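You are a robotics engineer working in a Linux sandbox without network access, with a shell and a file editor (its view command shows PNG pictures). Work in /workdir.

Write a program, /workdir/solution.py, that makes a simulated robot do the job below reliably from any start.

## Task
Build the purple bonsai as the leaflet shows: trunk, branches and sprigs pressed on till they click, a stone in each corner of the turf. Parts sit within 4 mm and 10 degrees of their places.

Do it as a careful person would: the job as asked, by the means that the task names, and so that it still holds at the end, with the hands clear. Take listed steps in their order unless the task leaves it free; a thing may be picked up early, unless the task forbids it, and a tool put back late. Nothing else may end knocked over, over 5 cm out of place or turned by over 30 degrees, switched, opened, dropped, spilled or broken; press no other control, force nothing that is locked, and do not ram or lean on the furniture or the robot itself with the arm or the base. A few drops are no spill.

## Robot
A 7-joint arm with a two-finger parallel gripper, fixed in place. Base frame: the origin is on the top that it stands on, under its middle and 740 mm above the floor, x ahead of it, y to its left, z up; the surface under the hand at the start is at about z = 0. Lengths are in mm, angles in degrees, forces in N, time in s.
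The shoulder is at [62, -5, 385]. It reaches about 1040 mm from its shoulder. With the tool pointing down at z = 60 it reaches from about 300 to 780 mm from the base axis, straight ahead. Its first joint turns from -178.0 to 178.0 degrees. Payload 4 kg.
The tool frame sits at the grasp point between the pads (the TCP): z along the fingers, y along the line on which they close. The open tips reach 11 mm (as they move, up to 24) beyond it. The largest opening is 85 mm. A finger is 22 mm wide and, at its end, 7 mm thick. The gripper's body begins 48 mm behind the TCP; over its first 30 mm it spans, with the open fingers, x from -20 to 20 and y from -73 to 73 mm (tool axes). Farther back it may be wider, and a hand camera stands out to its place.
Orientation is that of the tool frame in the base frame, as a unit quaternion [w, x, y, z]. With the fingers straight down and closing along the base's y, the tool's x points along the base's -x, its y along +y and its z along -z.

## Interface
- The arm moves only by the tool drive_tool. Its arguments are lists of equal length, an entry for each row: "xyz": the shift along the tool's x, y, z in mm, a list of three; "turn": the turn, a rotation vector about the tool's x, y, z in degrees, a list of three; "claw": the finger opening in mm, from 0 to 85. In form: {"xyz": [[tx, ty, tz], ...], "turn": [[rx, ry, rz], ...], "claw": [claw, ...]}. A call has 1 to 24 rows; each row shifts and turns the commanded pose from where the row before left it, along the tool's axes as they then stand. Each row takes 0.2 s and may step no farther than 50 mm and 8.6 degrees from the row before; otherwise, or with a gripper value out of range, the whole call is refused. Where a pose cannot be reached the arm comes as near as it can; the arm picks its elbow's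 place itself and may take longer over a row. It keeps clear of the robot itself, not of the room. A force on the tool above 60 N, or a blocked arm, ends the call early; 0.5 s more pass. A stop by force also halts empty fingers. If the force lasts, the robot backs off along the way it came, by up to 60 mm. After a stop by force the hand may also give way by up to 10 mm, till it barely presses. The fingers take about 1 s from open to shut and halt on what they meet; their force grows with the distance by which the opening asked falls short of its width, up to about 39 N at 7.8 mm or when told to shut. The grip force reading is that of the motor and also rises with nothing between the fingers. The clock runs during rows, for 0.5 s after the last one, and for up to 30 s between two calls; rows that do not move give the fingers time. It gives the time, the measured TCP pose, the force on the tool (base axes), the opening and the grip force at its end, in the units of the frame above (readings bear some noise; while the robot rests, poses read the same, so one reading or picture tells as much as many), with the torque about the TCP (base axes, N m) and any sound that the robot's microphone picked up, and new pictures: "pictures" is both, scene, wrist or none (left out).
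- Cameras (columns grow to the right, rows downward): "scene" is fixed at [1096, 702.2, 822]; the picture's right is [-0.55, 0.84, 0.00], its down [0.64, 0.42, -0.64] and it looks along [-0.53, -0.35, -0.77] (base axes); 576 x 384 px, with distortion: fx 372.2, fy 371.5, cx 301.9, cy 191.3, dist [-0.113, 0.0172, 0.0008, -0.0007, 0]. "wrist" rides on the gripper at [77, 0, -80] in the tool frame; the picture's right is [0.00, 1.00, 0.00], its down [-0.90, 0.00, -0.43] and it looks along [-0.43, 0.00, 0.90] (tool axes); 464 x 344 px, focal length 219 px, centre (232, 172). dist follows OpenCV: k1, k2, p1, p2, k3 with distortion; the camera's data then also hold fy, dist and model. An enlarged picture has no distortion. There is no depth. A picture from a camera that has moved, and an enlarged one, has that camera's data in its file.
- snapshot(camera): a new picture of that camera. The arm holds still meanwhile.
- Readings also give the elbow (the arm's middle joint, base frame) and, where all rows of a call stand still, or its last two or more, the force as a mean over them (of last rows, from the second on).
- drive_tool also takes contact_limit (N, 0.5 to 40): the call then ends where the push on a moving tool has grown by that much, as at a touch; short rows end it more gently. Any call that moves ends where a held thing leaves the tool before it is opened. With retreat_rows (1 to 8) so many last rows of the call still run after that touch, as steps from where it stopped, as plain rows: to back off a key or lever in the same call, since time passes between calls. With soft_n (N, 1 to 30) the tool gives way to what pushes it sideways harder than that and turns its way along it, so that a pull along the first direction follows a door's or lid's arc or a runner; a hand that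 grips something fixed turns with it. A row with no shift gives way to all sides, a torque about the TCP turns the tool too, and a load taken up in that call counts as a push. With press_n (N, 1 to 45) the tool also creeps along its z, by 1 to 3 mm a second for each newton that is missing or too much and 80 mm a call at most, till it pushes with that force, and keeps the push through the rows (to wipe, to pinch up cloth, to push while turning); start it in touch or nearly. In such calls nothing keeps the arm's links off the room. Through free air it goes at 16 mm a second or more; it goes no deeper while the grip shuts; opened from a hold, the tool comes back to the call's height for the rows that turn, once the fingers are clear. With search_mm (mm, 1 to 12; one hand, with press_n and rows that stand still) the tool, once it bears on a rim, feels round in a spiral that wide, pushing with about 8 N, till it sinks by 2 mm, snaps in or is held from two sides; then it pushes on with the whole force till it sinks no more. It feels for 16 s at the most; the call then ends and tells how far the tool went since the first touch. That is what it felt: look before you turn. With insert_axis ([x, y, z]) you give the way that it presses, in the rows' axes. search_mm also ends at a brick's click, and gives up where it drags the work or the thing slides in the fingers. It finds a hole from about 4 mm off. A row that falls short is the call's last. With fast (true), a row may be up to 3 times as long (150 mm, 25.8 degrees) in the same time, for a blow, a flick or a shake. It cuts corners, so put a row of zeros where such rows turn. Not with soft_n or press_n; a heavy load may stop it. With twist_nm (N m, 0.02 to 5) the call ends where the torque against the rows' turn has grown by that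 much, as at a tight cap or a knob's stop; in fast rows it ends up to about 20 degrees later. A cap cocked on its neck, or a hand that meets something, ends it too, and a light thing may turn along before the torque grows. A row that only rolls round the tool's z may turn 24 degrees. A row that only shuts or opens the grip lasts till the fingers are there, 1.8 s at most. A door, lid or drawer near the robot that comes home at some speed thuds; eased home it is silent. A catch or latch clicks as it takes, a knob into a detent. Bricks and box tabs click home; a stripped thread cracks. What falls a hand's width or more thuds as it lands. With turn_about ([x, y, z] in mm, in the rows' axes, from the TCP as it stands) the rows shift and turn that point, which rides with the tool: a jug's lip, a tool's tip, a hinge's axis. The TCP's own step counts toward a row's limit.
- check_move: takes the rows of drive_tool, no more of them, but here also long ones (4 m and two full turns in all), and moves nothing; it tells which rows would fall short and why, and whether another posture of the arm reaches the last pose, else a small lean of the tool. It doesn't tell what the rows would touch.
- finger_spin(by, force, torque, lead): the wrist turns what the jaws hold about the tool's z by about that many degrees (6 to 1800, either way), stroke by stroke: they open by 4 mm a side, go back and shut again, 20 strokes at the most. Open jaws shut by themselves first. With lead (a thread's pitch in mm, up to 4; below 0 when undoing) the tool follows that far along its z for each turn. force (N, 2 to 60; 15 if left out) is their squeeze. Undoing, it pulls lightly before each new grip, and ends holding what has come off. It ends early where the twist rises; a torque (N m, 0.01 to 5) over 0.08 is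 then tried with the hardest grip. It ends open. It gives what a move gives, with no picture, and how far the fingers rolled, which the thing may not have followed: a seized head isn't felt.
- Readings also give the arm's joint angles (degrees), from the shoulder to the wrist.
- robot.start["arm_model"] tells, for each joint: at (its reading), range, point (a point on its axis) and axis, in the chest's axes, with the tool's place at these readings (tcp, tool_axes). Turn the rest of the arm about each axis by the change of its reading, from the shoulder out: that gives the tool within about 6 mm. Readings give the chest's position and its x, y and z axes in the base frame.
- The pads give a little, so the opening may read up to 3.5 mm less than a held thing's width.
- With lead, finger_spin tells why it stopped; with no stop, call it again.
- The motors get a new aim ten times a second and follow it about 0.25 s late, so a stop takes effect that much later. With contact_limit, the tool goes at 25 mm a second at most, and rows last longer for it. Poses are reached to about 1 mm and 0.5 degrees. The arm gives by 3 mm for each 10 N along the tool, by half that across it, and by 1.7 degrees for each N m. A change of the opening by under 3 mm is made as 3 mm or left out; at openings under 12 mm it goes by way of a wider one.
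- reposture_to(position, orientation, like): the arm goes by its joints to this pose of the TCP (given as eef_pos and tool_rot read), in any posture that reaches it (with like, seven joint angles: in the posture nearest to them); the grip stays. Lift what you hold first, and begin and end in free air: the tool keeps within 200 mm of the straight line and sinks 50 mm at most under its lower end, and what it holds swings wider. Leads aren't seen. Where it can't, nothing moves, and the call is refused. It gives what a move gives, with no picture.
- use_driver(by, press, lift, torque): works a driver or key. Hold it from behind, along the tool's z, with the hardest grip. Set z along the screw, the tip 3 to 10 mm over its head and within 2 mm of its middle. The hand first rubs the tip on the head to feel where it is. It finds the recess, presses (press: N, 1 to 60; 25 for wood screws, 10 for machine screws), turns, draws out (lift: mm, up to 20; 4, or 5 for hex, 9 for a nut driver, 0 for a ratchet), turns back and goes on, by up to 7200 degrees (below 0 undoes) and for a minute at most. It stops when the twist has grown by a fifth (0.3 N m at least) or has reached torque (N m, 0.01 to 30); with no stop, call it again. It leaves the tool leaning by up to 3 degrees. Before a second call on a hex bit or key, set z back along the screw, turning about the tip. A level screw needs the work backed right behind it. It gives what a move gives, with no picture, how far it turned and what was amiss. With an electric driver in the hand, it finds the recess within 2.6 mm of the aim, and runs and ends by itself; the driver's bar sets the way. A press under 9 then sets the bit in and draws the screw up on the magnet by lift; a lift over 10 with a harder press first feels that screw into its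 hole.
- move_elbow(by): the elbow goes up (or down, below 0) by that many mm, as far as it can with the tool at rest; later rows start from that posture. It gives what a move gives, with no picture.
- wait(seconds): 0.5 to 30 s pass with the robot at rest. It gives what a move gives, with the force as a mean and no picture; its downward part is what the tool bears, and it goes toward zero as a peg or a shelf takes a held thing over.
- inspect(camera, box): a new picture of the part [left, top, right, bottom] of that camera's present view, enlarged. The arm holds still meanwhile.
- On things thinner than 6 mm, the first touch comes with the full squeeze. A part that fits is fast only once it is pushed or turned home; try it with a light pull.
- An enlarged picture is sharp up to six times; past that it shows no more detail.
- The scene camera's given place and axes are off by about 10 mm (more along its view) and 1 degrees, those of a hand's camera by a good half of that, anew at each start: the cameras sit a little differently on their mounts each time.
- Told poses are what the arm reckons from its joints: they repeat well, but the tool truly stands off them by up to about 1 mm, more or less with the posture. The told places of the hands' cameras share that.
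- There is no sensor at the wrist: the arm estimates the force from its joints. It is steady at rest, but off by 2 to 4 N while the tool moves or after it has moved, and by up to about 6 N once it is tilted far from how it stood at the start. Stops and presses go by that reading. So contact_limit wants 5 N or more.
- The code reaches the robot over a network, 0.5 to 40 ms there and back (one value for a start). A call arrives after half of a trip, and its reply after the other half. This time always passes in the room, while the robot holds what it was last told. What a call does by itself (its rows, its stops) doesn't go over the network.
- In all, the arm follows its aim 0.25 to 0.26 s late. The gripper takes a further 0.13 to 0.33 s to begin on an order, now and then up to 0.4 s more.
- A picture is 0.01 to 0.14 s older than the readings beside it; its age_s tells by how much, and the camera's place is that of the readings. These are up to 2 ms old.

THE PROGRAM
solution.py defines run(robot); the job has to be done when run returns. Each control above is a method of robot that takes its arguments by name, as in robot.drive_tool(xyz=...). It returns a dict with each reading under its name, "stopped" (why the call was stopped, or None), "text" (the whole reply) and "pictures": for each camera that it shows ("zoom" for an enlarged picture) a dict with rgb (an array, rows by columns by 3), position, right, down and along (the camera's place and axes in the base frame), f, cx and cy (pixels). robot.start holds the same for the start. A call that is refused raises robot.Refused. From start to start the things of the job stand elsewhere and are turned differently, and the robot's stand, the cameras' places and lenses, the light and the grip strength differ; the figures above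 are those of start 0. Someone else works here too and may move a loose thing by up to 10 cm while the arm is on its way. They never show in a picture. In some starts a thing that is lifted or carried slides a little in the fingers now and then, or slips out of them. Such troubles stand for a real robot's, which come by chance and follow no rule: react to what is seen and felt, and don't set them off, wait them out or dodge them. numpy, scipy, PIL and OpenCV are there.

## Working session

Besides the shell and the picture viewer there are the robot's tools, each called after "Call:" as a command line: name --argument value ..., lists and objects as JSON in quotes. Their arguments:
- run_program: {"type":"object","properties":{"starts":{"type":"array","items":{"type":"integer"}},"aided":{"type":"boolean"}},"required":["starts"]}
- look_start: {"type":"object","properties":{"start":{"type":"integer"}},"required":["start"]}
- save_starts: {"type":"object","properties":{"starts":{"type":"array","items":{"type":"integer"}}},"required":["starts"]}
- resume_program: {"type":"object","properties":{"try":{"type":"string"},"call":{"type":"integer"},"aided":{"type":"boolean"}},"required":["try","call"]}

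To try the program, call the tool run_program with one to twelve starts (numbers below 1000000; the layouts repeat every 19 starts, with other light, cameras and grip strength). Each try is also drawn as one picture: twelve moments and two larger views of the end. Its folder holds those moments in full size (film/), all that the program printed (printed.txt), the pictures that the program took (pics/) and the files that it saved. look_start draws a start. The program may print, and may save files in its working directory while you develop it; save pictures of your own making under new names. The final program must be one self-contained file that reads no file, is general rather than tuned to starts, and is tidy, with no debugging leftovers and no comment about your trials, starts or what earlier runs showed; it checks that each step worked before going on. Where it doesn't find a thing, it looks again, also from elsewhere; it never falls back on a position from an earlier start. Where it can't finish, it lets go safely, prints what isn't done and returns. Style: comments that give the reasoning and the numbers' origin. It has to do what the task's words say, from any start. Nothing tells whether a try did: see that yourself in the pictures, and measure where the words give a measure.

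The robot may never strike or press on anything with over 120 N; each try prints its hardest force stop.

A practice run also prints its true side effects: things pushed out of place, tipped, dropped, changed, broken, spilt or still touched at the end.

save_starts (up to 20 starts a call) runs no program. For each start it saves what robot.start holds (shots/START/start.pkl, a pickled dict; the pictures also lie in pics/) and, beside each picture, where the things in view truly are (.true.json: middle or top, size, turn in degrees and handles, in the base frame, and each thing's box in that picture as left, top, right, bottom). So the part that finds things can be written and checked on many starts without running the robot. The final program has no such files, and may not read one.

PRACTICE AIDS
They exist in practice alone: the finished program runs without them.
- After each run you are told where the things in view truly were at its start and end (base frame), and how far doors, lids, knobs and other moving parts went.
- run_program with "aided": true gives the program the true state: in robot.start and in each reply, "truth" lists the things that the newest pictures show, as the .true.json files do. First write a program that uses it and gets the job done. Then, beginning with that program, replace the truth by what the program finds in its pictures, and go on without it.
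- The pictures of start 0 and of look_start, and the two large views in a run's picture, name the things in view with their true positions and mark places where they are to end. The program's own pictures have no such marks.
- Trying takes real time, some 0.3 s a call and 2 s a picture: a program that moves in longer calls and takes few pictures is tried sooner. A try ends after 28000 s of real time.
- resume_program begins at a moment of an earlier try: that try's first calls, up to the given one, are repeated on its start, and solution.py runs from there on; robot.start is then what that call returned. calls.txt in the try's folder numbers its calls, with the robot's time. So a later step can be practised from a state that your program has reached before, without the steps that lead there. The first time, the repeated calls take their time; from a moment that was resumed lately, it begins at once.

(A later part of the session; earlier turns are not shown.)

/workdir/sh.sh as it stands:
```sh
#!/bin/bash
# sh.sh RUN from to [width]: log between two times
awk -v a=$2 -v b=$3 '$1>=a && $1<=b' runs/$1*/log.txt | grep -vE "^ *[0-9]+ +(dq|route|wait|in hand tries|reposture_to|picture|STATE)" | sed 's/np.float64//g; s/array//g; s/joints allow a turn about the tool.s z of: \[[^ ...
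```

Call:
run_program --starts '[36,22,28,29,31,35]' --aided true

```text
start 36: the program ran to its end; ended at 1800 s after 1168 calls; force stops 0; side effects: none; picture: runs/032_start36/film.png
truly, at the start (base frame, mm): tree planter middle [561.0, 202.0, 41.0], turned 92.0 degrees; marble stone middle [614.0, 453.0, 10.0], turned -142.0 degrees; marble stone middle [649.0, 366.0, 10.0], turned 4.0 degrees; marble stone middle [377.0, 285.0, 10.0], turned 8.0 degrees; marble stone middle [479.0, 430.0, 10.0], turned 117.0 degrees; wrapped trunk middle [851.0, 91.0, 42.0], turned 93.0 degrees; long branch middle [948.0, 223.0, 32.0], turned -19.0 degrees; short branch middle [740.0, 354.0, 32.0], turned -160.0 degrees; forked branch middle [707.0, 127.0, 23.0], turned 157.0 degrees; round sprig middle [371.0, 468.0, 21.0], turned -67.0 degrees; round sprig middle [207.0, 214.0, 35.0], turned 24.0 degrees; round sprig middle [316.0, 391.0, 35.0], turned -18.0 degrees; round sprig middle [349.0, 215.0, 21.0], turned 172.0 degrees; round sprig middle [61.0, 289.0, 21.0], turned -59.0 degrees; round sprig middle [208.0, 317.0, 35.0], turned -92.0 degrees; round sprig middle [368.0, 124.0, 21.0], turned -157.0 degrees
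truly, at the end (base frame, mm): tree planter middle [561.0, 202.0, 41.0], turned 92.0 degrees; marble stone middle [530.0, 127.0, 66.0], turned 91.0 degrees; marble stone middle [524.0, 274.0, 66.0], turned 89.0 degrees; marble stone middle [591.0, 278.0, 66.0], turned 91.0 degrees; marble stone middle [599.0, 130.0, 66.0], turned 89.0 degrees; wrapped trunk middle [545.0, 192.0, 153.0], turned 92.0 degrees; long branch middle [565.0, 104.0, 163.0], turned 92.0 degrees; short branch middle [558.0, 273.0, 182.0], turned 93.0 degrees; forked branch middle [486.0, 186.0, 203.0], turned 92.0 degrees; round sprig middle [495.0, 155.0, 255.0], turned 76.0 degrees; round sprig middle [599.0, 96.0, 213.0], turned 138.0 degrees; round sprig middle [531.0, 98.0, 219.0], turned -168.0 degrees; round sprig middle [524.0, 274.0, 237.0], turned 0.0 degrees; round sprig middle [556.0, 318.0, 218.0], turned 60.0 degrees; round sprig middle [567.0, 52.0, 201.0], turned 108.0 degrees; round sprig middle [448.0, 185.0, 240.0], turned 62.0 degrees
0 left, 2 mishaps

start 22: the program ran to its end; ended at 562 s after 376 calls; force stops 0; side effects: none; picture: runs/032_start22/film.png
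truly, at the start (base frame, mm): tree planter middle [577.0, -220.0, 41.0], turned -136.0 degrees; marble stone middle [711.0, -97.0, 10.0], turned -149.0 degrees; marble stone middle [551.0, 100.0, 10.0], turned -6.0 degrees; marble stone middle [452.0, -315.0, 10.0], turned -19.0 degrees; marble stone middle [598.0, 7.0, 10.0], turned 60.0 degrees; wrapped trunk middle [775.0, -617.0, 35.0], turned 126.0 degrees; long branch middle [775.0, -424.0, 50.0], turned 143.0 degrees; short branch middle [837.0, -295.0, 33.0], turned -117.0 degrees; forked branch middle [690.0, -310.0, 23.0], turned -43.0 degrees; round sprig middle [648.0, -55.0, 21.0], turned 153.0 degrees; round sprig middle [509.0, -55.0, 21.0], turned -149.0 degrees; round sprig middle [361.0, -124.0, 21.0], turned 123.0 degrees; round sprig middle [426.0, 79.0, 35.0], turned -157.0 degrees; round sprig middle [494.0, 49.0, 35.0], turned -96.0 degrees; round sprig middle [304.0, 219.0, 21.0], turned 7.0 degrees; round sprig middle [439.0, -145.0, 21.0], turned -25.0 degrees
truly, at the end (base frame, mm): tree planter middle [577.0, -220.0, 41.0], turned -136.0 degrees; marble stone middle [612.0, -146.0, 66.0], turned -142.0 degrees; marble stone middle [653.0, -193.0, 66.0], turned -135.0 degrees; marble stone middle [498.0, -246.0, 66.0], turned -136.0 degrees; marble stone middle [542.0, -293.0, 66.0], turned -135.0 degrees; wrapped trunk middle [775.0, -617.0, 35.0], turned 126.0 degrees; long branch middle [775.0, -424.0, 50.0], turned 143.0 degrees; short branch middle [837.0, -295.0, 33.0], turned -117.0 degrees; forked branch middle [690.0, -310.0, 23.0], turned -43.0 degrees; round sprig middle [648.0, -55.0, 21.0], turned 153.0 degrees; round sprig middle [509.0, -55.0, 21.0], turned -149.0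 degrees; round sprig middle [361.0, -124.0, 21.0], turned 123.0 degrees; round sprig middle [426.0, 79.0, 35.0], turned -157.0 degrees; round sprig middle [494.0, 49.0, 35.0], turned -96.0 degrees; round sprig middle [304.0, 219.0, 21.0], turned 7.0 degrees; round sprig middle [439.0, -145.0, 21.0], turned -25.0 degrees
Stopped: the stone 4 is not in its place
16 left, 8 mishaps

start 28: the program ran to its end; ended at 2526 s after 1592 calls; force stops 0; side effects: none; picture: runs/032_start28/film.png
truly, at the start (base frame, mm): tree planter middle [426.0, 259.0, 41.0], turned -98.0 degrees; marble stone middle [564.0, 176.0, 10.0], turned -146.0 degrees; marble stone middle [511.0, 90.0, 10.0], turned 83.0 degrees; marble stone middle [629.0, 172.0, 10.0], turned -109.0 degrees; marble stone middle [557.0, 430.0, 10.0], turned -120.0 degrees; wrapped trunk middle [1019.0, 83.0, 40.0], turned 115.0 degrees; long branch middle [883.0, 159.0, 50.0], turned 168.0 degrees; short branch middle [879.0, 310.0, 33.0], turned -160.0 degrees; forked branch middle [733.0, 29.0, 25.0], turned 142.0 degrees; round sprig middle [201.0, 103.0, 21.0], turned 100.0 degrees; round sprig middle [108.0, 451.0, 21.0], turned -49.0 degrees; round sprig middle [143.0, 232.0, 35.0], turned 180.0 degrees; round sprig middle [185.0, 327.0, 35.0], turned 71.0 degrees; round sprig middle [257.0, 73.0, 21.0], turned -168.0 degrees; round sprig middle [75.0, 355.0, 35.0], turned 81.0 degrees; round sprig middle [389.0, 442.0, 21.0], turned 65.0 degrees
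truly, at the end (base frame, mm): tree planter middle [427.0, 260.0, 41.0], turned -98.0 degrees; marble stone middle [472.0, 329.0, 66.0], turned -103.0 degrees; marble stone middle [450.0, 181.0, 66.0], turned -102.0 degrees; marble stone middle [403.0, 338.0, 66.0], turned -99.0 degrees; marble stone middle [383.0, 192.0, 66.0], turned -101.0 degrees; wrapped trunk middle [445.0, 266.0, 153.0], turned -100.0 degrees; long branch middle [443.0, 356.0, 163.0], turned -100.0 degrees; short branch middle [417.0, 189.0, 182.0], turned -97.0 degrees; forked branch middle [503.0, 261.0, 203.0], turned -98.0 degrees; round sprig middle [383.0, 193.0, 231.0], turned -70.0 degrees; round sprig middle [451.0, 408.0, 201.0], turned 52.0 degrees; round sprig middle [495.0, 231.0, 259.0], turned 62.0 degrees; round sprig middle [541.0, 255.0, 240.0], turned 77.0 degrees; round sprig middle [477.0, 355.0, 219.0], turned -21.0 degrees; round sprig middle [411.0, 371.0, 213.0], turned 81.0 degrees; round sprig middle [411.0, 145.0, 218.0], turned 79.0 degrees
0 left, 3 mishaps

start 29: the program ran to its end; ended at 1562 s after 959 calls; force stops 0; side effects: none; picture: runs/032_start29/film.png
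truly, at the start (base frame, mm): tree planter middle [520.0, 140.0, 41.0], turned 180.0 degrees; marble stone middle [603.0, -2.0, 10.0], turned -165.0 degrees; marble stone middle [485.0, -7.0, 10.0], turned -69.0 degrees; marble stone middle [534.0, 348.0, 10.0], turned 99.0 degrees; marble stone middle [556.0, 291.0, 10.0], turned -142.0 degrees; wrapped trunk middle [929.0, 325.0, 45.0], turned 122.0 degrees; long branch middle [769.0, 81.0, 32.0], turned -58.0 degrees; short branch middle [764.0, 344.0, 32.0], turned 73.0 degrees; forked branch middle [639.0, 305.0, 20.0], turned 84.0 degrees; round sprig middle [418.0, 355.0, 21.0], turned -20.0 degrees; round sprig middle [355.0, 181.0, 21.0], turned -45.0 degrees; round sprig middle [139.0, 363.0, 21.0], turned -19.0 degrees; round sprig middle [468.0, 263.0, 21.0], turned -55.0 degrees; round sprig middle [302.0, 358.0, 21.0], turned -72.0 degrees; round sprig middle [63.0, 229.0, 30.0], turned -92.0 degrees; round sprig middle [258.0, -17.0, 21.0], turned -85.0 degrees
truly, at the end (base frame, mm): tree planter middle [520.0, 140.0, 41.0], turned 180.0 degrees; marble stone middle [447.0, 105.0, 66.0], turned -177.0 degrees; marble stone middle [447.0, 174.0, 66.0], turned 177.0 degrees; marble stone middle [594.0, 174.0, 66.0], turned 179.0 degrees; marble stone middle [594.0, 106.0, 66.0], turned 177.0 degrees; wrapped trunk middle [529.0, 123.0, 153.0], turned 180.0 degrees; long branch middle [618.0, 140.0, 163.0], turned 180.0 degrees; short branch middle [449.0, 139.0, 182.0], turned -178.0 degrees; forked branch middle [533.0, 64.0, 203.0], turned 180.0 degrees; round sprig middle [544.0, 91.0, 78.0], turned 19.0 degrees; round sprig middle [355.0, 181.0, 21.0], turned -45.0 degrees; round sprig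 middle [139.0, 363.0, 21.0], turned -19.0 degrees; round sprig middle [468.0, 263.0, 21.0], turned -55.0 degrees; round sprig middle [564.0, 72.0, 255.0], turned 16.0 degrees; round sprig middle [63.0, 229.0, 30.0], turned -92.0 degrees; round sprig middle [258.0, -17.0, 21.0], turned -85.0 degrees
Stopped: the sprig is not where it was
8 left, 8 mishaps

start 31: the program ran to its end; ended at 2025 s after 1248 calls; force stops 0; side effects: none; picture: runs/032_start31/film.png
truly, at the start (base frame, mm): tree planter middle [520.0, 240.0, 41.0], turned 180.0 degrees; marble stone middle [689.0, 337.0, 10.0], turned 62.0 degrees; marble stone middle [553.0, 89.0, 10.0], turned 77.0 degrees; marble stone middle [681.0, 257.0, 10.0], turned 145.0 degrees; marble stone middle [448.0, 367.0, 10.0], turned 157.0 degrees; wrapped trunk middle [1027.0, 174.0, 34.0], turned 2.0 degrees; long branch middle [887.0, 295.0, 50.0], turned 169.0 degrees; short branch middle [911.0, 443.0, 25.0], turned 29.0 degrees; forked branch middle [779.0, 98.0, 19.0], turned 168.0 degrees; round sprig middle [600.0, 358.0, 21.0], turned -117.0 degrees; round sprig middle [50.0, 331.0, 21.0], turned -59.0 degrees; round sprig middle [362.0, 408.0, 21.0], turned -51.0 degrees; round sprig middle [519.0, 471.0, 21.0], turned -61.0 degrees; round sprig middle [58.0, 414.0, 21.0], turned -105.0 degrees; round sprig middle [246.0, 312.0, 35.0], turned 110.0 degrees; round sprig middle [102.0, 483.0, 21.0], turned 114.0 degrees
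truly, at the end (base frame, mm): tree planter middle [520.0, 240.0, 41.0], turned -180.0 degrees; marble stone middle [594.0, 274.0, 66.0], turned 179.0 degrees; marble stone middle [595.0, 206.0, 66.0], turned 178.0 degrees; marble stone middle [447.0, 205.0, 66.0], turned 178.0 degrees; marble stone middle [447.0, 273.0, 66.0], turned -179.0 degrees; wrapped trunk middle [529.0, 223.0, 153.0], turned 180.0 degrees; long branch middle [618.0, 240.0, 163.0], turned 180.0 degrees; short branch middle [449.0, 240.0, 182.0], turned -180.0 degrees; forked branch middle [533.0, 164.0, 203.0], turned 180.0 degrees; round sprig middle [533.0, 126.0, 240.0], turned -177.0 degrees; round sprig middle [448.0, 274.0, 231.0], turned 13.0 degrees; round sprig middle [530.0, 252.0, 260.0], turned 64.0 degrees; round sprig middle [670.0, 240.0, 201.0], turned -178.0 degrees; round sprig middle [404.0, 240.0, 218.0], turned 44.0 degrees; round sprig middle [564.0, 172.0, 255.0], turned 58.0 degrees; round sprig middle [502.0, 168.0, 259.0], turned -133.0 degrees
0 left, 0 mishaps

start 35: the program ran to its end; ended at 2486 s after 1603 calls; force stops 0; side effects: none; picture: runs/032_start35/film.png
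truly, at the start (base frame, mm): tree planter middle [520.0, 240.0, 41.0], turned 180.0 degrees; marble stone middle [659.0, 96.0, 10.0], turned -9.0 degrees; marble stone middle [348.0, 108.0, 10.0], turned 42.0 degrees; marble stone middle [613.0, 341.0, 10.0], turned 5.0 degrees; marble stone middle [437.0, 69.0, 10.0], turned -150.0 degrees; wrapped trunk middle [839.0, 132.0, 40.0], turned -73.0 degrees; long branch middle [853.0, 307.0, 50.0], turned 174.0 degrees; short branch middle [943.0, 410.0, 33.0], turned 174.0 degrees; forked branch middle [718.0, 179.0, 36.0], turned 83.0 degrees; round sprig middle [623.0, 403.0, 21.0], turned -89.0 degrees; round sprig middle [252.0, 468.0, 21.0], turned -82.0 degrees; round sprig middle [210.0, 208.0, 35.0], turned -177.0 degrees; round sprig middle [512.0, 426.0, 21.0], turned 171.0 degrees; round sprig middle [104.0, 413.0, 35.0], turned 116.0 degrees; round sprig middle [202.0, 325.0, 35.0], turned 124.0 degrees; round sprig middle [160.0, 151.0, 35.0], turned -34.0 degrees
truly, at the end (base frame, mm): tree planter middle [523.0, 239.0, 41.0], turned -179.0 degrees; marble stone middle [600.0, 274.0, 66.0], turned 179.0 degrees; marble stone middle [449.0, 273.0, 66.0], turned 177.0 degrees; marble stone middle [448.0, 204.0, 66.0], turned -175.0 degrees; marble stone middle [598.0, 207.0, 66.0], turned 179.0 degrees; wrapped trunk middle [532.0, 223.0, 153.0], turned -179.0 degrees; long branch middle [620.0, 241.0, 163.0], turned -180.0 degrees; short branch middle [451.0, 238.0, 182.0], turned -179.0 degrees; forked branch middle [536.0, 164.0, 203.0], turned -180.0 degrees; round sprig middle [567.0, 172.0, 255.0], turned 88.0 degrees; round sprig middle [505.0, 167.0, 259.0], turned 77.0 degrees; round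 sprig middle [423.0, 232.0, 200.0], turned 109.0 degrees; round sprig middle [625.0, 206.0, 219.0], turned 28.0 degrees; round sprig middle [537.0, 126.0, 240.0], turned 150.0 degrees; round sprig middle [673.0, 241.0, 201.0], turned 43.0 degrees; round sprig middle [160.0, 151.0, 35.0], turned -34.0 degrees
Stopped: the sprig 1 on the short branch is not in its place
4 left, 8 mishaps
```

```bash
cd /workdir
for s in 36 22 28 29 31 35; do echo "== $s"; grep -E "TROUBLE|REFUSED" runs/032_start$s/log.txt | sed 's/; the commanded pose is now the measured one//' | cut -c1-130; done
```

```text
== 36
 226 TROUBLE the stone 2 is not in its place
 707 TROUBLE the arm was stopped on its way (the held thing left the tool)
1001    REFUSED hop [ 40.8  56.7  -4.4 128.4  80.4 -43.   -6.9] [ 45.1  36.1  -5.  125.6  77.   -7.   20.5]
1005    REFUSED hop [ 46.3  36.   -3.4 125.5  80.6  -7.7  16.4] [ 49.4  15.6  -5.6 122.8  73.5  29.   47.8]
== 22
 199 TROUBLE the stone 1 is not in its place
 234 TROUBLE the stone 1 is not in its place
 271 TROUBLE the stone 1 is not in its place
 281 TROUBLE the stone is out of reach
 288 TROUBLE the stone is out of reach
 306 TROUBLE the fingers did not get round the stone
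 321 TROUBLE the stone has been moved
 387    REFUSED hop [-48.9  47.  -13.9  95.2 -47.4  16.  118.6] [-49.2  47.4 -25.3 101.9 -80.9  -9.9 109.6]
 389    REFUSED hop [-46.   46.3 -20.2 102.  -78.6  -6.5 105.3] [ -49.8   47.9  -37.2  108.5 -113.4  -36.1   99.9]
 462 TROUBLE the stone 4 is not in its place
== 28
 175 TROUBLE the stone 1 is not in its place
1302 TROUBLE the sprig 2 on the forked branch does not go on
1747    REFUSED hop [ 71.3  41.    1.8 115.3 109.    3.   -2.6] [ 77.   33.9  -4.  111.8  83.6  47.7  23.6]
2130 TROUBLE the fingers did not get round the sprig
2347    REFUSED hop [  80.4   27.8    1.4  109.6 -136.3  -67.1   -7.9] [  80.4   10.5    0.    99.7 -150.2  -79.4  -31.8]
2347    REFUSED hop [  80.4   27.8    1.4  109.6 -136.3  -67.1   -7.9] [  80.4   19.1    0.7  104.6 -143.3  -73.3  -19.8]
2349    REFUSED hop [  79.5   19.    -0.5  104.6 -143.   -73.4  -20. ] [  80.4   10.5    0.    99.7 -150.2  -79.4  -31.8]
2349    REFUSED hop [  79.5   19.    -0.5  104.6 -143.   -73.4  -20. ] [  80.    14.7   -0.2  102.1 -146.6  -76.4  -25.9]
== 29
 592 TROUBLE the arm was stopped on its way (the held thing left the tool)
1060 TROUBLE the fingers did not get round the sprig
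1267 TROUBLE the sprig 3 on the forked branch is not in its place
1283 TROUBLE the sprig is out of reach
1310 TROUBLE the sprig is out of reach
1362 TROUBLE the sprig is out of reach
1375 TROUBLE the sprig is out of reach
1403 TROUBLE the sprig is not where it was
== 31
 791    REFUSED hop [ 20.   55.2  21.2  47.4  85.3 -25.3  17.4] [20.9 43.5 17.6 56.2 53.3  3.  10.9]
== 35
1142    REFUSED hop [  22.7   15.6    0.   117.4  -57.3    9.2 -112.3] [  35.7   17.1    4.   123.1  -93.   -21.4 -111.9]
1222    REFUSED hop [ 26.7  11.2  -2.5 116.7 125.7  -6.7  59.3] [ 40.2   8.3  -4.8 122.3  85.   27.4  60.1]
1397 TROUBLE the sprig 1 on the trunk is not in its place
1447 TROUBLE the fingers did not get round the sprig
1458 TROUBLE the sprig is out of reach
1542    REFUSED hop [ 84.5  19.9  53.5 119.2 -27.7  45.9 -40.4] [ 91.4  13.   74.7 130.6 -52.8  36.5 -21.6]
1542    REFUSED hop [ 84.5  19.9  53.5 119.2 -27.7  45.9 -40.4] [ 87.9  16.4  64.1 124.9 -40.3  41.2 -31. ]
1543    REFUSED hop [ 83.9  17.5  55.8 121.9 -32.8  43.  -36.9] [ 87.9  16.4  64.1 124.9 -40.3  41.2 -31. ]
1543 TROUBLE reposture_to was refused: it found no way there; nothing moved
1680 TROUBLE the sprig 1 on the trunk does not click
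1715 TROUBLE the sprig 1 on the trunk is not in its place
1754 TROUBLE the sprig is not where it was
2132    REFUSED hop [  25.    52.4  -20.    64.4 -105.   -31.3   14.2] [ 17.9  46.3 -10.2  64.1 -65.8  -5.6  13. ]
2439 TROUBLE the sprig 1 on the short branch is not in its place
```

```bash
cd /workdir && ls && wc -l src/* && cat sh.sh
```

```text
__pycache__
build.sh
dev.py
exp
lg.sh
ln.sh
mont.py
pics
prep.py
runs
sh.sh
shots
solution.py
src
start0
tmp
tr.sh
   101 src/00_head.py
    25 src/05_dev.py
    93 src/10_kin.py
   342 src/20_vision.py
    68 src/30_hand.py
    52 src/39_limbs.py
   269 src/40_parts.py
   191 src/50_plan.py
   154 src/60_arm.py
   104 src/70_find.py
   270 src/72_find_parts.py
   244 src/80_bench.py
   339 src/85_hold.py
   289 src/90_job.py
  2541 total
#!/bin/bash
# sh.sh RUN from to [width]: log between two times
awk -v a=$2 -v b=$3 '$1>=a && $1<=b' runs/$1*/log.txt | grep -vE "^ *[0-9]+ +(dq|route|wait|in hand tries|reposture_to|picture|STATE)" | sed 's/np.float64//g; s/array//g; s/joints allow a turn about the tool.s z of: \[[^]]*\]//; s/; the commanded pose is now the measured one//' | cut -c1-${4:-190}
```

```bash
cd /workdir && cat src/85_hold*
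```

```text
# ---------------------------------------------------------------- taking, holding and laying down

EASE = 5  # how much wider than a part the fingers open to leave it


class Step:
    """One part's place on the planter or on its mate, and how far the peg or pin there goes into it."""

    def __init__(self, name, kind, place, depth=0.0, mate=None):
        self.name, self.kind, self.place, self.depth, self.mate = name, kind, place, depth, mate
        self.measured = None  # where the part is seen to sit: the pegs leave it about 3 degrees of play
        self.fast = kind is STONE  # whether it needs no more pressing
        # The ways to leave it there: a sprig is round, and the rim may keep the fingers from setting a stone quite down.
        self.ways = level_poses([0, 0, 0], 15 if kind is SPRIG else 360)
        if kind is STONE:
            self.ways = pose(np.outer(np.arange(9), UP))

    @property
    def seat(self):
        """The part's pose in the planter's frame."""
        if self.measured is not None:
            return self.measured
        return self.place if self.mate is None else self.mate.seat @ self.place


def leaflet_steps():
    """In the leaflet's order. Within one of its pictures the lower pins come first, while the hand has room there."""
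    trunk = Step("trunk", TRUNK, TRUNK_SEAT, 17.4)
    branches = {colour: Step(BRANCHES[colour].name, BRANCHES[colour], pose(top, rot(azimuth * UP)), PEG_LENGTH, trunk)
                for colour, (top, azimuth) in STUBS.items()}
    steps = [*(Step(f"stone {k + 1}", STONE, place) for k, place in enumerate(STONE_PLACES)), trunk, *branches.values()]
    for mates in ((trunk, branches["blue"]), [branches["red"]], [branches["yellow"]]):
        sprigs = [Step(f"sprig {k + 1} on the {mate.name}", SPRIG, pose(pin), PIN_LENGTH, mate)
                  for mate in mates for k, pin in enumerate(mate.kind.pins)]
        steps += sorted(sprigs, key=lambda step: step.seat[2, 3])
    return steps


class Handler(Bench):
    def rate(self, poses, grips, obstacles, spare, least=1.2, way=UP):
        """Costs and postures (poses x grips) of the hand at a part that stands at one of these poses."""
        tools = np.reshape(poses, (-1, 1, 4, 4)) @ grips["tool"]
        widths = np.broadcast_to(grips["width"], tools.shape[:2])
        cost, q = rate_grips(self.kin, obstacles, tools.reshape(-1, 4, 4), widths.ravel(), spare, self.arm.joints, least, way)
        return cost.reshape(tools.shape[:2]), q.reshape(*tools.shape[:2], 7)

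    def blindness(self, tools, q, seat, obstacles):
        """What it costs that the cameras cannot watch a sprig go on: the tree may hide the pin from the hand camera,
        the robot may hide it from the scene camera, or both may look the same way."""
        pin, scene = apply(seat, 6 * UP), self.arm.scene.pose[:3, 3]
        sights = unit(apply(shifted(tools, 20 * UP), self.arm.mount[:3, 3]) - pin)
        hidden = short_of(obstacles.ball_gap(pin + sights[:, None] * np.arange(20, 110, 8)[:, None], 0), 6)
        beam = Obstacles(obstacles.blocks[:1], chain_balls([(*pin, 0), (*scene, 0)], 10))
        blocked = short_of(np.minimum(beam.hand_gap(tools, 42), beam.arm_gap(self.kin, q)), 12)
        return 3 * np.minimum(hidden, 1) + 2 * np.minimum(blocked + short_of(angle_between(sights, scene - pin), 70), 1)

    def seat_costs(self, step, without):
        """For each firm grip, the cost of putting the part in its place with it."""
        grips, stone, obstacles = step.kind.grips, step.kind is STONE, self.obstacles(without)
        seat = self.planter.pose @ step.seat @ (step.ways[-1] if stone else np.eye(4))
        (cost,), (q,) = self.rate(seat, grips, obstacles, EASE)
        if step.kind is SPRIG:  # grips that differ only by a turn about the stem serve alike
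            cost += 0.5 * self.blindness(seat @ grips["tool"], q, seat, obstacles)
            family = np.unique(grips["tool"][:, 2].round(2) + 0.0, axis=0, return_inverse=True)[1].ravel()
            cost = np.array([cost[family == k].min() for k in range(family.max() + 1)])[family]
        return cost + grips["cost"]

    def way_out(self, part):
        """The direction in which to lift a part: straight up, unless something overhangs it."""
        ways, obstacles = np.vstack([UP, *(heading(np.arange(0, 360, 45.0), e) for e in (60, 35))]), self.obstacles(part)
        room = np.min([obstacles.load_gap(shifted(part.pose, far * ways), part.kind.balls) for far in (12, 25, LIFT)], 0)
        return UP if part.on_peg else ways[np.argmin(short_of(room, 4) - ways[:, 2])]

    def pick_costs(self, part, grips):
        """Grips like those that have failed on the part cost more."""
        cost, q = self.rate(part.pose, grips, self.obstacles(part), part.kind.spare, 0 if part.kind is STONE else 1.2, self.way_out(part))
        cost[0] += part.on_peg * np.maximum(off_axis(grips["tool"]) - 10, 0) / 4  # pinched far from its socket, it tends to jam
        for tool in part.tried:
            cost[0] += 4 * (norm(grips["tool"][:, :3, 3] - tool[:3, 3]) < 12) * (angle_between(grips["tool"][:, :3, 1], tool[:3, 1]) < 20)
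        return cost[0], q[0]

    def spread_out(self, kind, rests, obstacles, count=5, propped=False):
        """These ways for a part to lie, turned every way on the places of the bare table that have the most room
        round them and are in easy reach, and what each costs for being near the table's edge. A branch may also be
        propped up all round the boards."""
        places = apply(self.table, block(np.arange(-540, 541, 20), np.arange(100, 500, 20), [0]))
        room = cKDTree(obstacles.balls[obstacles.balls[:, 2] < 250, :2]).query(places[:, :2])[0]
        merit = np.minimum(room, 130) - 0.3 * np.maximum(np.abs(norm(places[:, :2] - self.kin.shoulder[:2]) - 560) - 120, 0)
        merit -= 60 * short_of(self.to_edge(places), 180)
        merit[obstacles.block_gap((places + 12 * UP)[:, None]) < 10] = -np.inf
        spots = np.array(distinct(pose(places[np.argsort(-merit)]), count, 55, 0))
        rests = (level_poses(spots[:, :3, 3], 30)[:, None] @ rests).reshape(-1, 4, 4)
        if kind in BRANCHES.values() and propped:
            for board in self.boards:
                edge = loop_balls(rounded(*(board.kind.core[-1, :2] - 18), 1, 0), 0, 45)[:, :3]
                rests = np.vstack([rests, board.pose @ level_poses(edge, 30) @ kind.propped])
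            rests = rests[self.to_edge(rests[:, :3, 3]) > 70]
        rests = rests[obstacles.load_gap(shifted(rests, 9 * UP), kind.balls) > 6]
        return rests, 5 * short_of(self.to_edge(apply(rests, kind.middle)), 180)

    def locate(self, part):
        """Looks at a part from two sides, or more if its outline is not clear, and farther round if it is not there."""
        DEV["tag"] = "locate"  # DEV
        kind, views, new = part.kind, [], None
        for elevations in ((88, 70, 55, 42), (88, 70, 55, 42), (55, 42, 30), (70, 55, 42)):
            self.vantage(part.middle, 230, views, elevations, steep=kind is STONE and not views)
            views.append(self.arm.look(part.middle, kind.reach + 55))
            if len(views) > 1:
                found = [p for p in self.take_stock(views, part.middle, kind.reach + 40, {SPRIG, STONE, kind}) if p.kind is kind]
                new = min(found, key=lambda p: norm(p.middle - part.middle), default=None) or self.confirm(part, views)
                if new is not None:
                    fit([new], new.views, (5, 3, 2, 1.2, 0.8, 0.6))
                    log("located match %.2f" % new.match, new.seen); note_truth(new)  # DEV
                    if new.match > 0.45 and new.seen > 15:
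                        break
                elif len(views) > 2:
                    break
        if new is None:
            self.loose = [other for other in self.loose if other is not part]
            self.search(part.middle, kind.reach + 115)
            raise Trouble(f"the {kind.name} is not where it was")
        new.tried = part.tried if norm(new.middle - part.middle) < 6 else []
        new.failures = part.failures
        return new

    def confirm(self, part, views):
        """The finders expect things to lie on something level. One that sits askew on the tree is only fitted anew."""
        part.views = self.screened(views, pot=False)
        fit([part], part.views, (6, 4, 3, 2, 1.2, 0.8))
        if part.match > 0.4 and part.seen > 15 or part.kind is SPRIG and presence(part, part.views) > 0.5:
            self.loose += [] if part in self.loose else [part]
            return part

    def search(self, middle, radius):
        DEV["tag"] = "search"  # DEV
        self.take_stock(self.look_round(middle, 350, radius + 15, 3), middle, radius, ALL_KINDS)

    def plan_detour(self, part, seat_cost):
        """The ways to take a part and lay it down so that it can be taken better: grips, costs, postures,
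        and the rests with their onward costs."""
        kind, obstacles = part.kind, self.obstacles(part)
        # A sprig is round, so once it is held it counts as pinched along its y.
        finals = some_best(np.where((kind is not SPRIG) | (np.abs(kind.grips["tool"][:, 1, 1]) > 0.99), seat_cost, np.inf), 80)
        grips = {key: np.concatenate([kind.grips[key], column]) for key, column in loose_grips(self.kin, obstacles, part).items()}
        cost, q = self.pick_costs(part, grips)
        cost += grips["cost"]
        picks = some_best(cost, 60)
        if not len(picks) or not len(finals):
            raise Trouble(f"the {kind.name} is out of reach")
        grips, cost, q = subset(grips, picks), cost[picks], q[picks]
        held = dict(grips, tool=pose(axes=axis_turns(UP, (kind is SPRIG) * (90 - azimuth_of(grips["tool"][:, :3, 1])))) @ grips["tool"])
        for spots in (6, 35):
            rests, risk = self.spread_out(kind, kind.rests, obstacles, spots, part.failures < 4)
            total = self.rate(rests, held, obstacles, EASE)[0] + cost
            useful = some_best(total.min(1) + risk, 300)
            rests, total = rests[useful], total[useful]
            lying = pose(rests[:, :3, 3], frame_zy(rests[:, :3, 2], np.cross(UP, rests[:, :3, 2]))) if kind is SPRIG else rests
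            onward = (self.rate(lying, subset(kind.grips, finals), obstacles, kind.spare)[0] + seat_cost[finals]).min(1)
            # A poor rest may still lead to a better one, the more likely the nearer it is.
            onward = np.minimum(onward, 20 + norm(rests[:, :3, 3] - self.kin.shoulder) / 100) + risk[useful]
            total = (total + onward[:, None]).min(0, initial=np.inf)
            if total.min() < 16:
                break
        DEV["held"] = held  # DEV
        return grips, total, q, rests, onward

    def choose(self, step):
        """The loose part that is easiest to bring to this step's place, and what each grip costs there."""
        kind = step.kind
        parts = [part for part in self.loose if part.kind is kind]
        if not parts:
            self.stale = True
            raise Trouble(f"no {kind.name} is to be found")
        parts = [part for part in parts if self.in_planter(part.middle) and part.failures < 3][:1] or parts  # those are in the way
        seat_cost = self.seat_costs(step, parts[0] if len(parts) == 1 else None)
        costs = [self.pick_costs(part, kind.grips)[0] for part in parts]
        ranks = [min((cost + seat_cost).min(), cost.min() + 20, 60) + 4 * part.failures for cost, part in zip(costs, parts)]
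        log("ranks", np.array(ranks))  # DEV
        return parts[np.argmin(ranks)], seat_cost

    def fetch(self, step):
        """Takes a part for this step, if need be by way of laying it down otherwise. Returns when it is held ready."""
        kind = step.kind
        for _ in range(4):
            part, seat_cost = self.choose(step)
            part = self.locate(part)
            part.failures += 1  # this counts against it for as long as it is not in its place
            cost, q = self.pick_costs(part, kind.grips)
            log("pick", np.isfinite(cost).sum(), "seat", np.isfinite(seat_cost).sum(), "both", np.isfinite(cost + seat_cost).sum(), "best %.1f" % (cost + seat_cost).min())  # DEV
            direct = cost + seat_cost
            if direct.min() > 9:
                grips, detour, detour_q, rests, onward = self.plan_detour(part, seat_cost)
                log("detour %.1f" % detour.min(initial=99), len(detour), len(rests))  # DEV
                if detour.min(initial=np.inf) + 3 < direct.min():
                    self.pick(part, grips, detour, detour_q)
                    self.lay_down(rests, onward)
                    continue
            return self.pick(part, kind.grips, direct, q)
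        raise Trouble(f"the {kind.name} does not come to lie in a useful way")

    def grasp(self, part, grips, cost, q):
        """Shuts the fingers on a loose part with the cheapest grip that the arm can get to."""
        arm, kind = self.arm, part.kind
        arm.grip(grips["width"][np.argmin(cost)] + kind.spare)
        k = self.travel(q, part.pose @ grips["tool"] @ pose([0, 0, -BACK_OFF]), cost, self.obstacles())
        if k is None:
            raise Trouble(f"the {kind.name} is out of reach")
        grip, width = grips["tool"][k], grips["width"][k]
        arm.grip(width + kind.spare)
        part.tried = part.tried + [grip]
        log("grip", k, "cost %.1f" % cost[k], "width", width, "z in part", grip[:3, 2], "at", grip[:3, 3], "z", (part.pose @ grip)[:3, 2])  # DEV
        DEV["tag"] = "before"  # DEV
        view = self.screened([arm.look(part.middle, kind.reach + 12)], pot=part.middle[2] < TURF)
        before = part.pose  # DEV
        if presence(part, view) < 0.3:
            raise Trouble(f"the {kind.name} has been moved")
        fit([part], part.views + view, (5, 3, 2, 1.2, 0.8, 0.6))
        log("sharpened %.1f %.1f" % gap(before, part.pose), "match %.2f" % part.match, part.seen); note_truth(part)  # DEV
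        at = part.pose @ grip
        at = shifted(at, max(2.0 - apply(at, hand_corners(width))[:, 2].min(), 0) * UP)
        arm.glide(at @ pose([0, 0, -38]), 15)
        if not arm.line(at, 5, contact_limit=7) or gap(arm.tool, at)[0] < 2.5:
            arm.grip(0)
            arm.rest()
            # The pads read up to 3.5 mm under a part's width, limbs are knotty, a crown gives and a stone may turn.
            if max(width - (14 if kind in (SPRIG, STONE) else 7), 3) < arm.opening < width + 7:
                self.loose.remove(part)
                self.held = Part(kind, inv(arm.tool) @ part.pose, hold_play(kind))
                self.held.held, self.held.width, self.held.failures = True, self.width_held(kind), part.failures
                return
        arm.grip(width + kind.spare)
        arm.line(arm.aim @ pose([0, 0, -BACK_OFF]), 12)
        raise Trouble(f"the fingers did not get round the {kind.name}")

    def width_held(self, kind):
        """In steps of 3 mm, so that the few shapes of the hand can be kept. A crown springs back to 42 mm."""
        return max(3 * np.ceil(self.arm.opening / 3), 42 * (kind is SPRIG and self.arm.opening > 20))

    def pick(self, part, grips, cost, q):
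        arm = self.arm
        self.grasp(part, grips, cost, q)
        at = arm.aim
        if part.on_peg and off_axis(inv(self.held.pose)) > 14:  # rocked about its socket, it does not jam and take the board along
            for heights in np.arange(0, 16, 0.4).reshape(2, -1):
                arm.drive([nudged(at, np.r_[h * UP, 2.5 * heading(110 * h)], apply(part.pose, [0, 0, 6])) for h in heights])
        try:
            if arm.line(shifted(at, LIFT * self.way_out(part)), 5, contact_limit=25) and self.holding():
                raise Trouble(f"the {part.kind.name} does not come free")
            self.measure_held()
        except Trouble:
            if self.holding():  # what is badly held is not carried about
                arm.line(at, 3, contact_limit=8)
                self.loose.append(part)
                self.let_go()
            raise

    def holding(self):
        """Fingers that are told to shut end at 0 if nothing is between them."""
        self.arm.rest()
        return self.held is not None and self.arm.opening > 2.5

    def measure_held(self):
        """Finds out how the part sits in the fingers now."""
        arm, held = self.arm, self.held
        if not self.holding():
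            raise Trouble(f"the {held.kind.name} has slipped out of the fingers")
        DEV["tag"] = "held"  # DEV
        view = arm.look(apply(arm.tool, held.middle), held.kind.reach + 12)
        before = held.pose  # DEV
        found = find_in_hand(held, view, arm.opening)
        held.width = self.width_held(held.kind)
        log("in hand", (held.pose - before)[:3, 3], rotvec(held.pose[:3, :3] @ before[:3, :3].T), "match %.2f" % held.match, held.seen); note_truth(held, arm.tool)  # DEV
        if not found:
            raise Trouble(f"the {held.kind.name} is not to be made out in the fingers")

    def bring(self, goals, extra=0.0, watched=False):
        """Carries the held part over the best of these goals, and returns that."""
        held, obstacles = self.held, self.obstacles()
        tools = goals @ inv(held.pose)
        cost, q = rate_grips(self.kin, obstacles, tools, np.full(len(tools), held.width), EASE, self.arm.joints, -2)
        cost += extra + (self.blindness(tools, q, goals[0], obstacles) if watched else 0)
        log("bring", np.sort(cost)[:4], np.argmin(cost), watched and self.blindness(tools, q, goals[0], obstacles)[np.argmin(cost)])  # DEV
        k = self.travel(q, shifted(tools, LIFT * UP), cost, obstacles)
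        if k is None:
            raise Trouble(f"no way to carry the {held.kind.name} there")
        return goals[k]

    def let_go(self):
        arm = self.arm
        arm.grip((self.held.width if self.held.kind is SPRIG else arm.opening) + EASE)
        self.held = None
        arm.line(arm.aim @ pose([0, 0, -BACK_OFF]), 10)

    def lay_down(self, rests=(), onward=()):
        """Lays the held part down in one of these poses. Failing that, it is set down as it hangs in the fingers."""
        arm, held, kind = self.arm, self.held, self.held.kind
        hanging = pose(axes=arm.tool[:3, :3] @ held.pose[:3, :3])
        balls = placed_balls(hanging, kind.balls)
        hanging = shifted(hanging, -np.r_[apply(hanging, kind.middle)[:2], np.min(balls[:, 2] - balls[:, 3])])
        (steady, risk), (askew, more_risk) = (self.spread_out(kind, some, self.obstacles()) for some in (kind.rests, hanging[None]))
        rest = self.bring(np.array([*rests, *steady, *askew]), np.r_[onward, 40 + risk, 46 + more_risk])
        at = rest @ inv(held.pose)
        for _ in range(3):  # the force reading jumps as the arm sets off, and may stop it in mid air
            if not arm.line(shifted(at, -2 * UP), 3, contact_limit=6) or (arm.tool - at)[2, 3] < 3 or not self.holding():
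                break
        if not self.holding():
            raise Trouble(f"the {kind.name} has slipped out of the fingers")
        log("laid down at", (arm.tool - at)[:3, 3], rest[:3, 3], rest[:3, 2], "tilt %.0f" % angle_between(rest[:3, 2], UP))  # DEV
        self.loose.append(Part(kind, arm.tool @ held.pose))
        self.loose[-1].failures = held.failures
        self.let_go()

    def recover(self):
        """After a mishap: lays down what is still held, or looks for what has dropped."""
        if self.holding():
            self.arm.line(shifted(self.arm.tool, 25 * UP), 4, contact_limit=15)  # it may still be on a peg
            self.lay_down()
        elif self.held is not None:
            fallen, self.held = apply(self.arm.tool, self.held.middle), None
            self.arm.grip(30)
            self.search(fallen * [1, 1, 0] + 25 * UP, 200)


def off_axis(tools):
    """How far from the socket's axis grips (in the part's frame) pinch it."""
    return norm(apply(tools, [0, 0, 15])[..., :2])


def subset(grips, rows):
    return {key: column[rows] for key, column in grips.items()}


def some_best(cost, count):
    """Indices of finite costs: the best, and an even spread of the rest for variety."""
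    order = np.argsort(cost)[:np.isfinite(cost).sum()]
    rest = order[count // 2:]
    return np.r_[order[:count // 2], rest[::max(2 * len(rest) // count, 1)]].astype(int)
```

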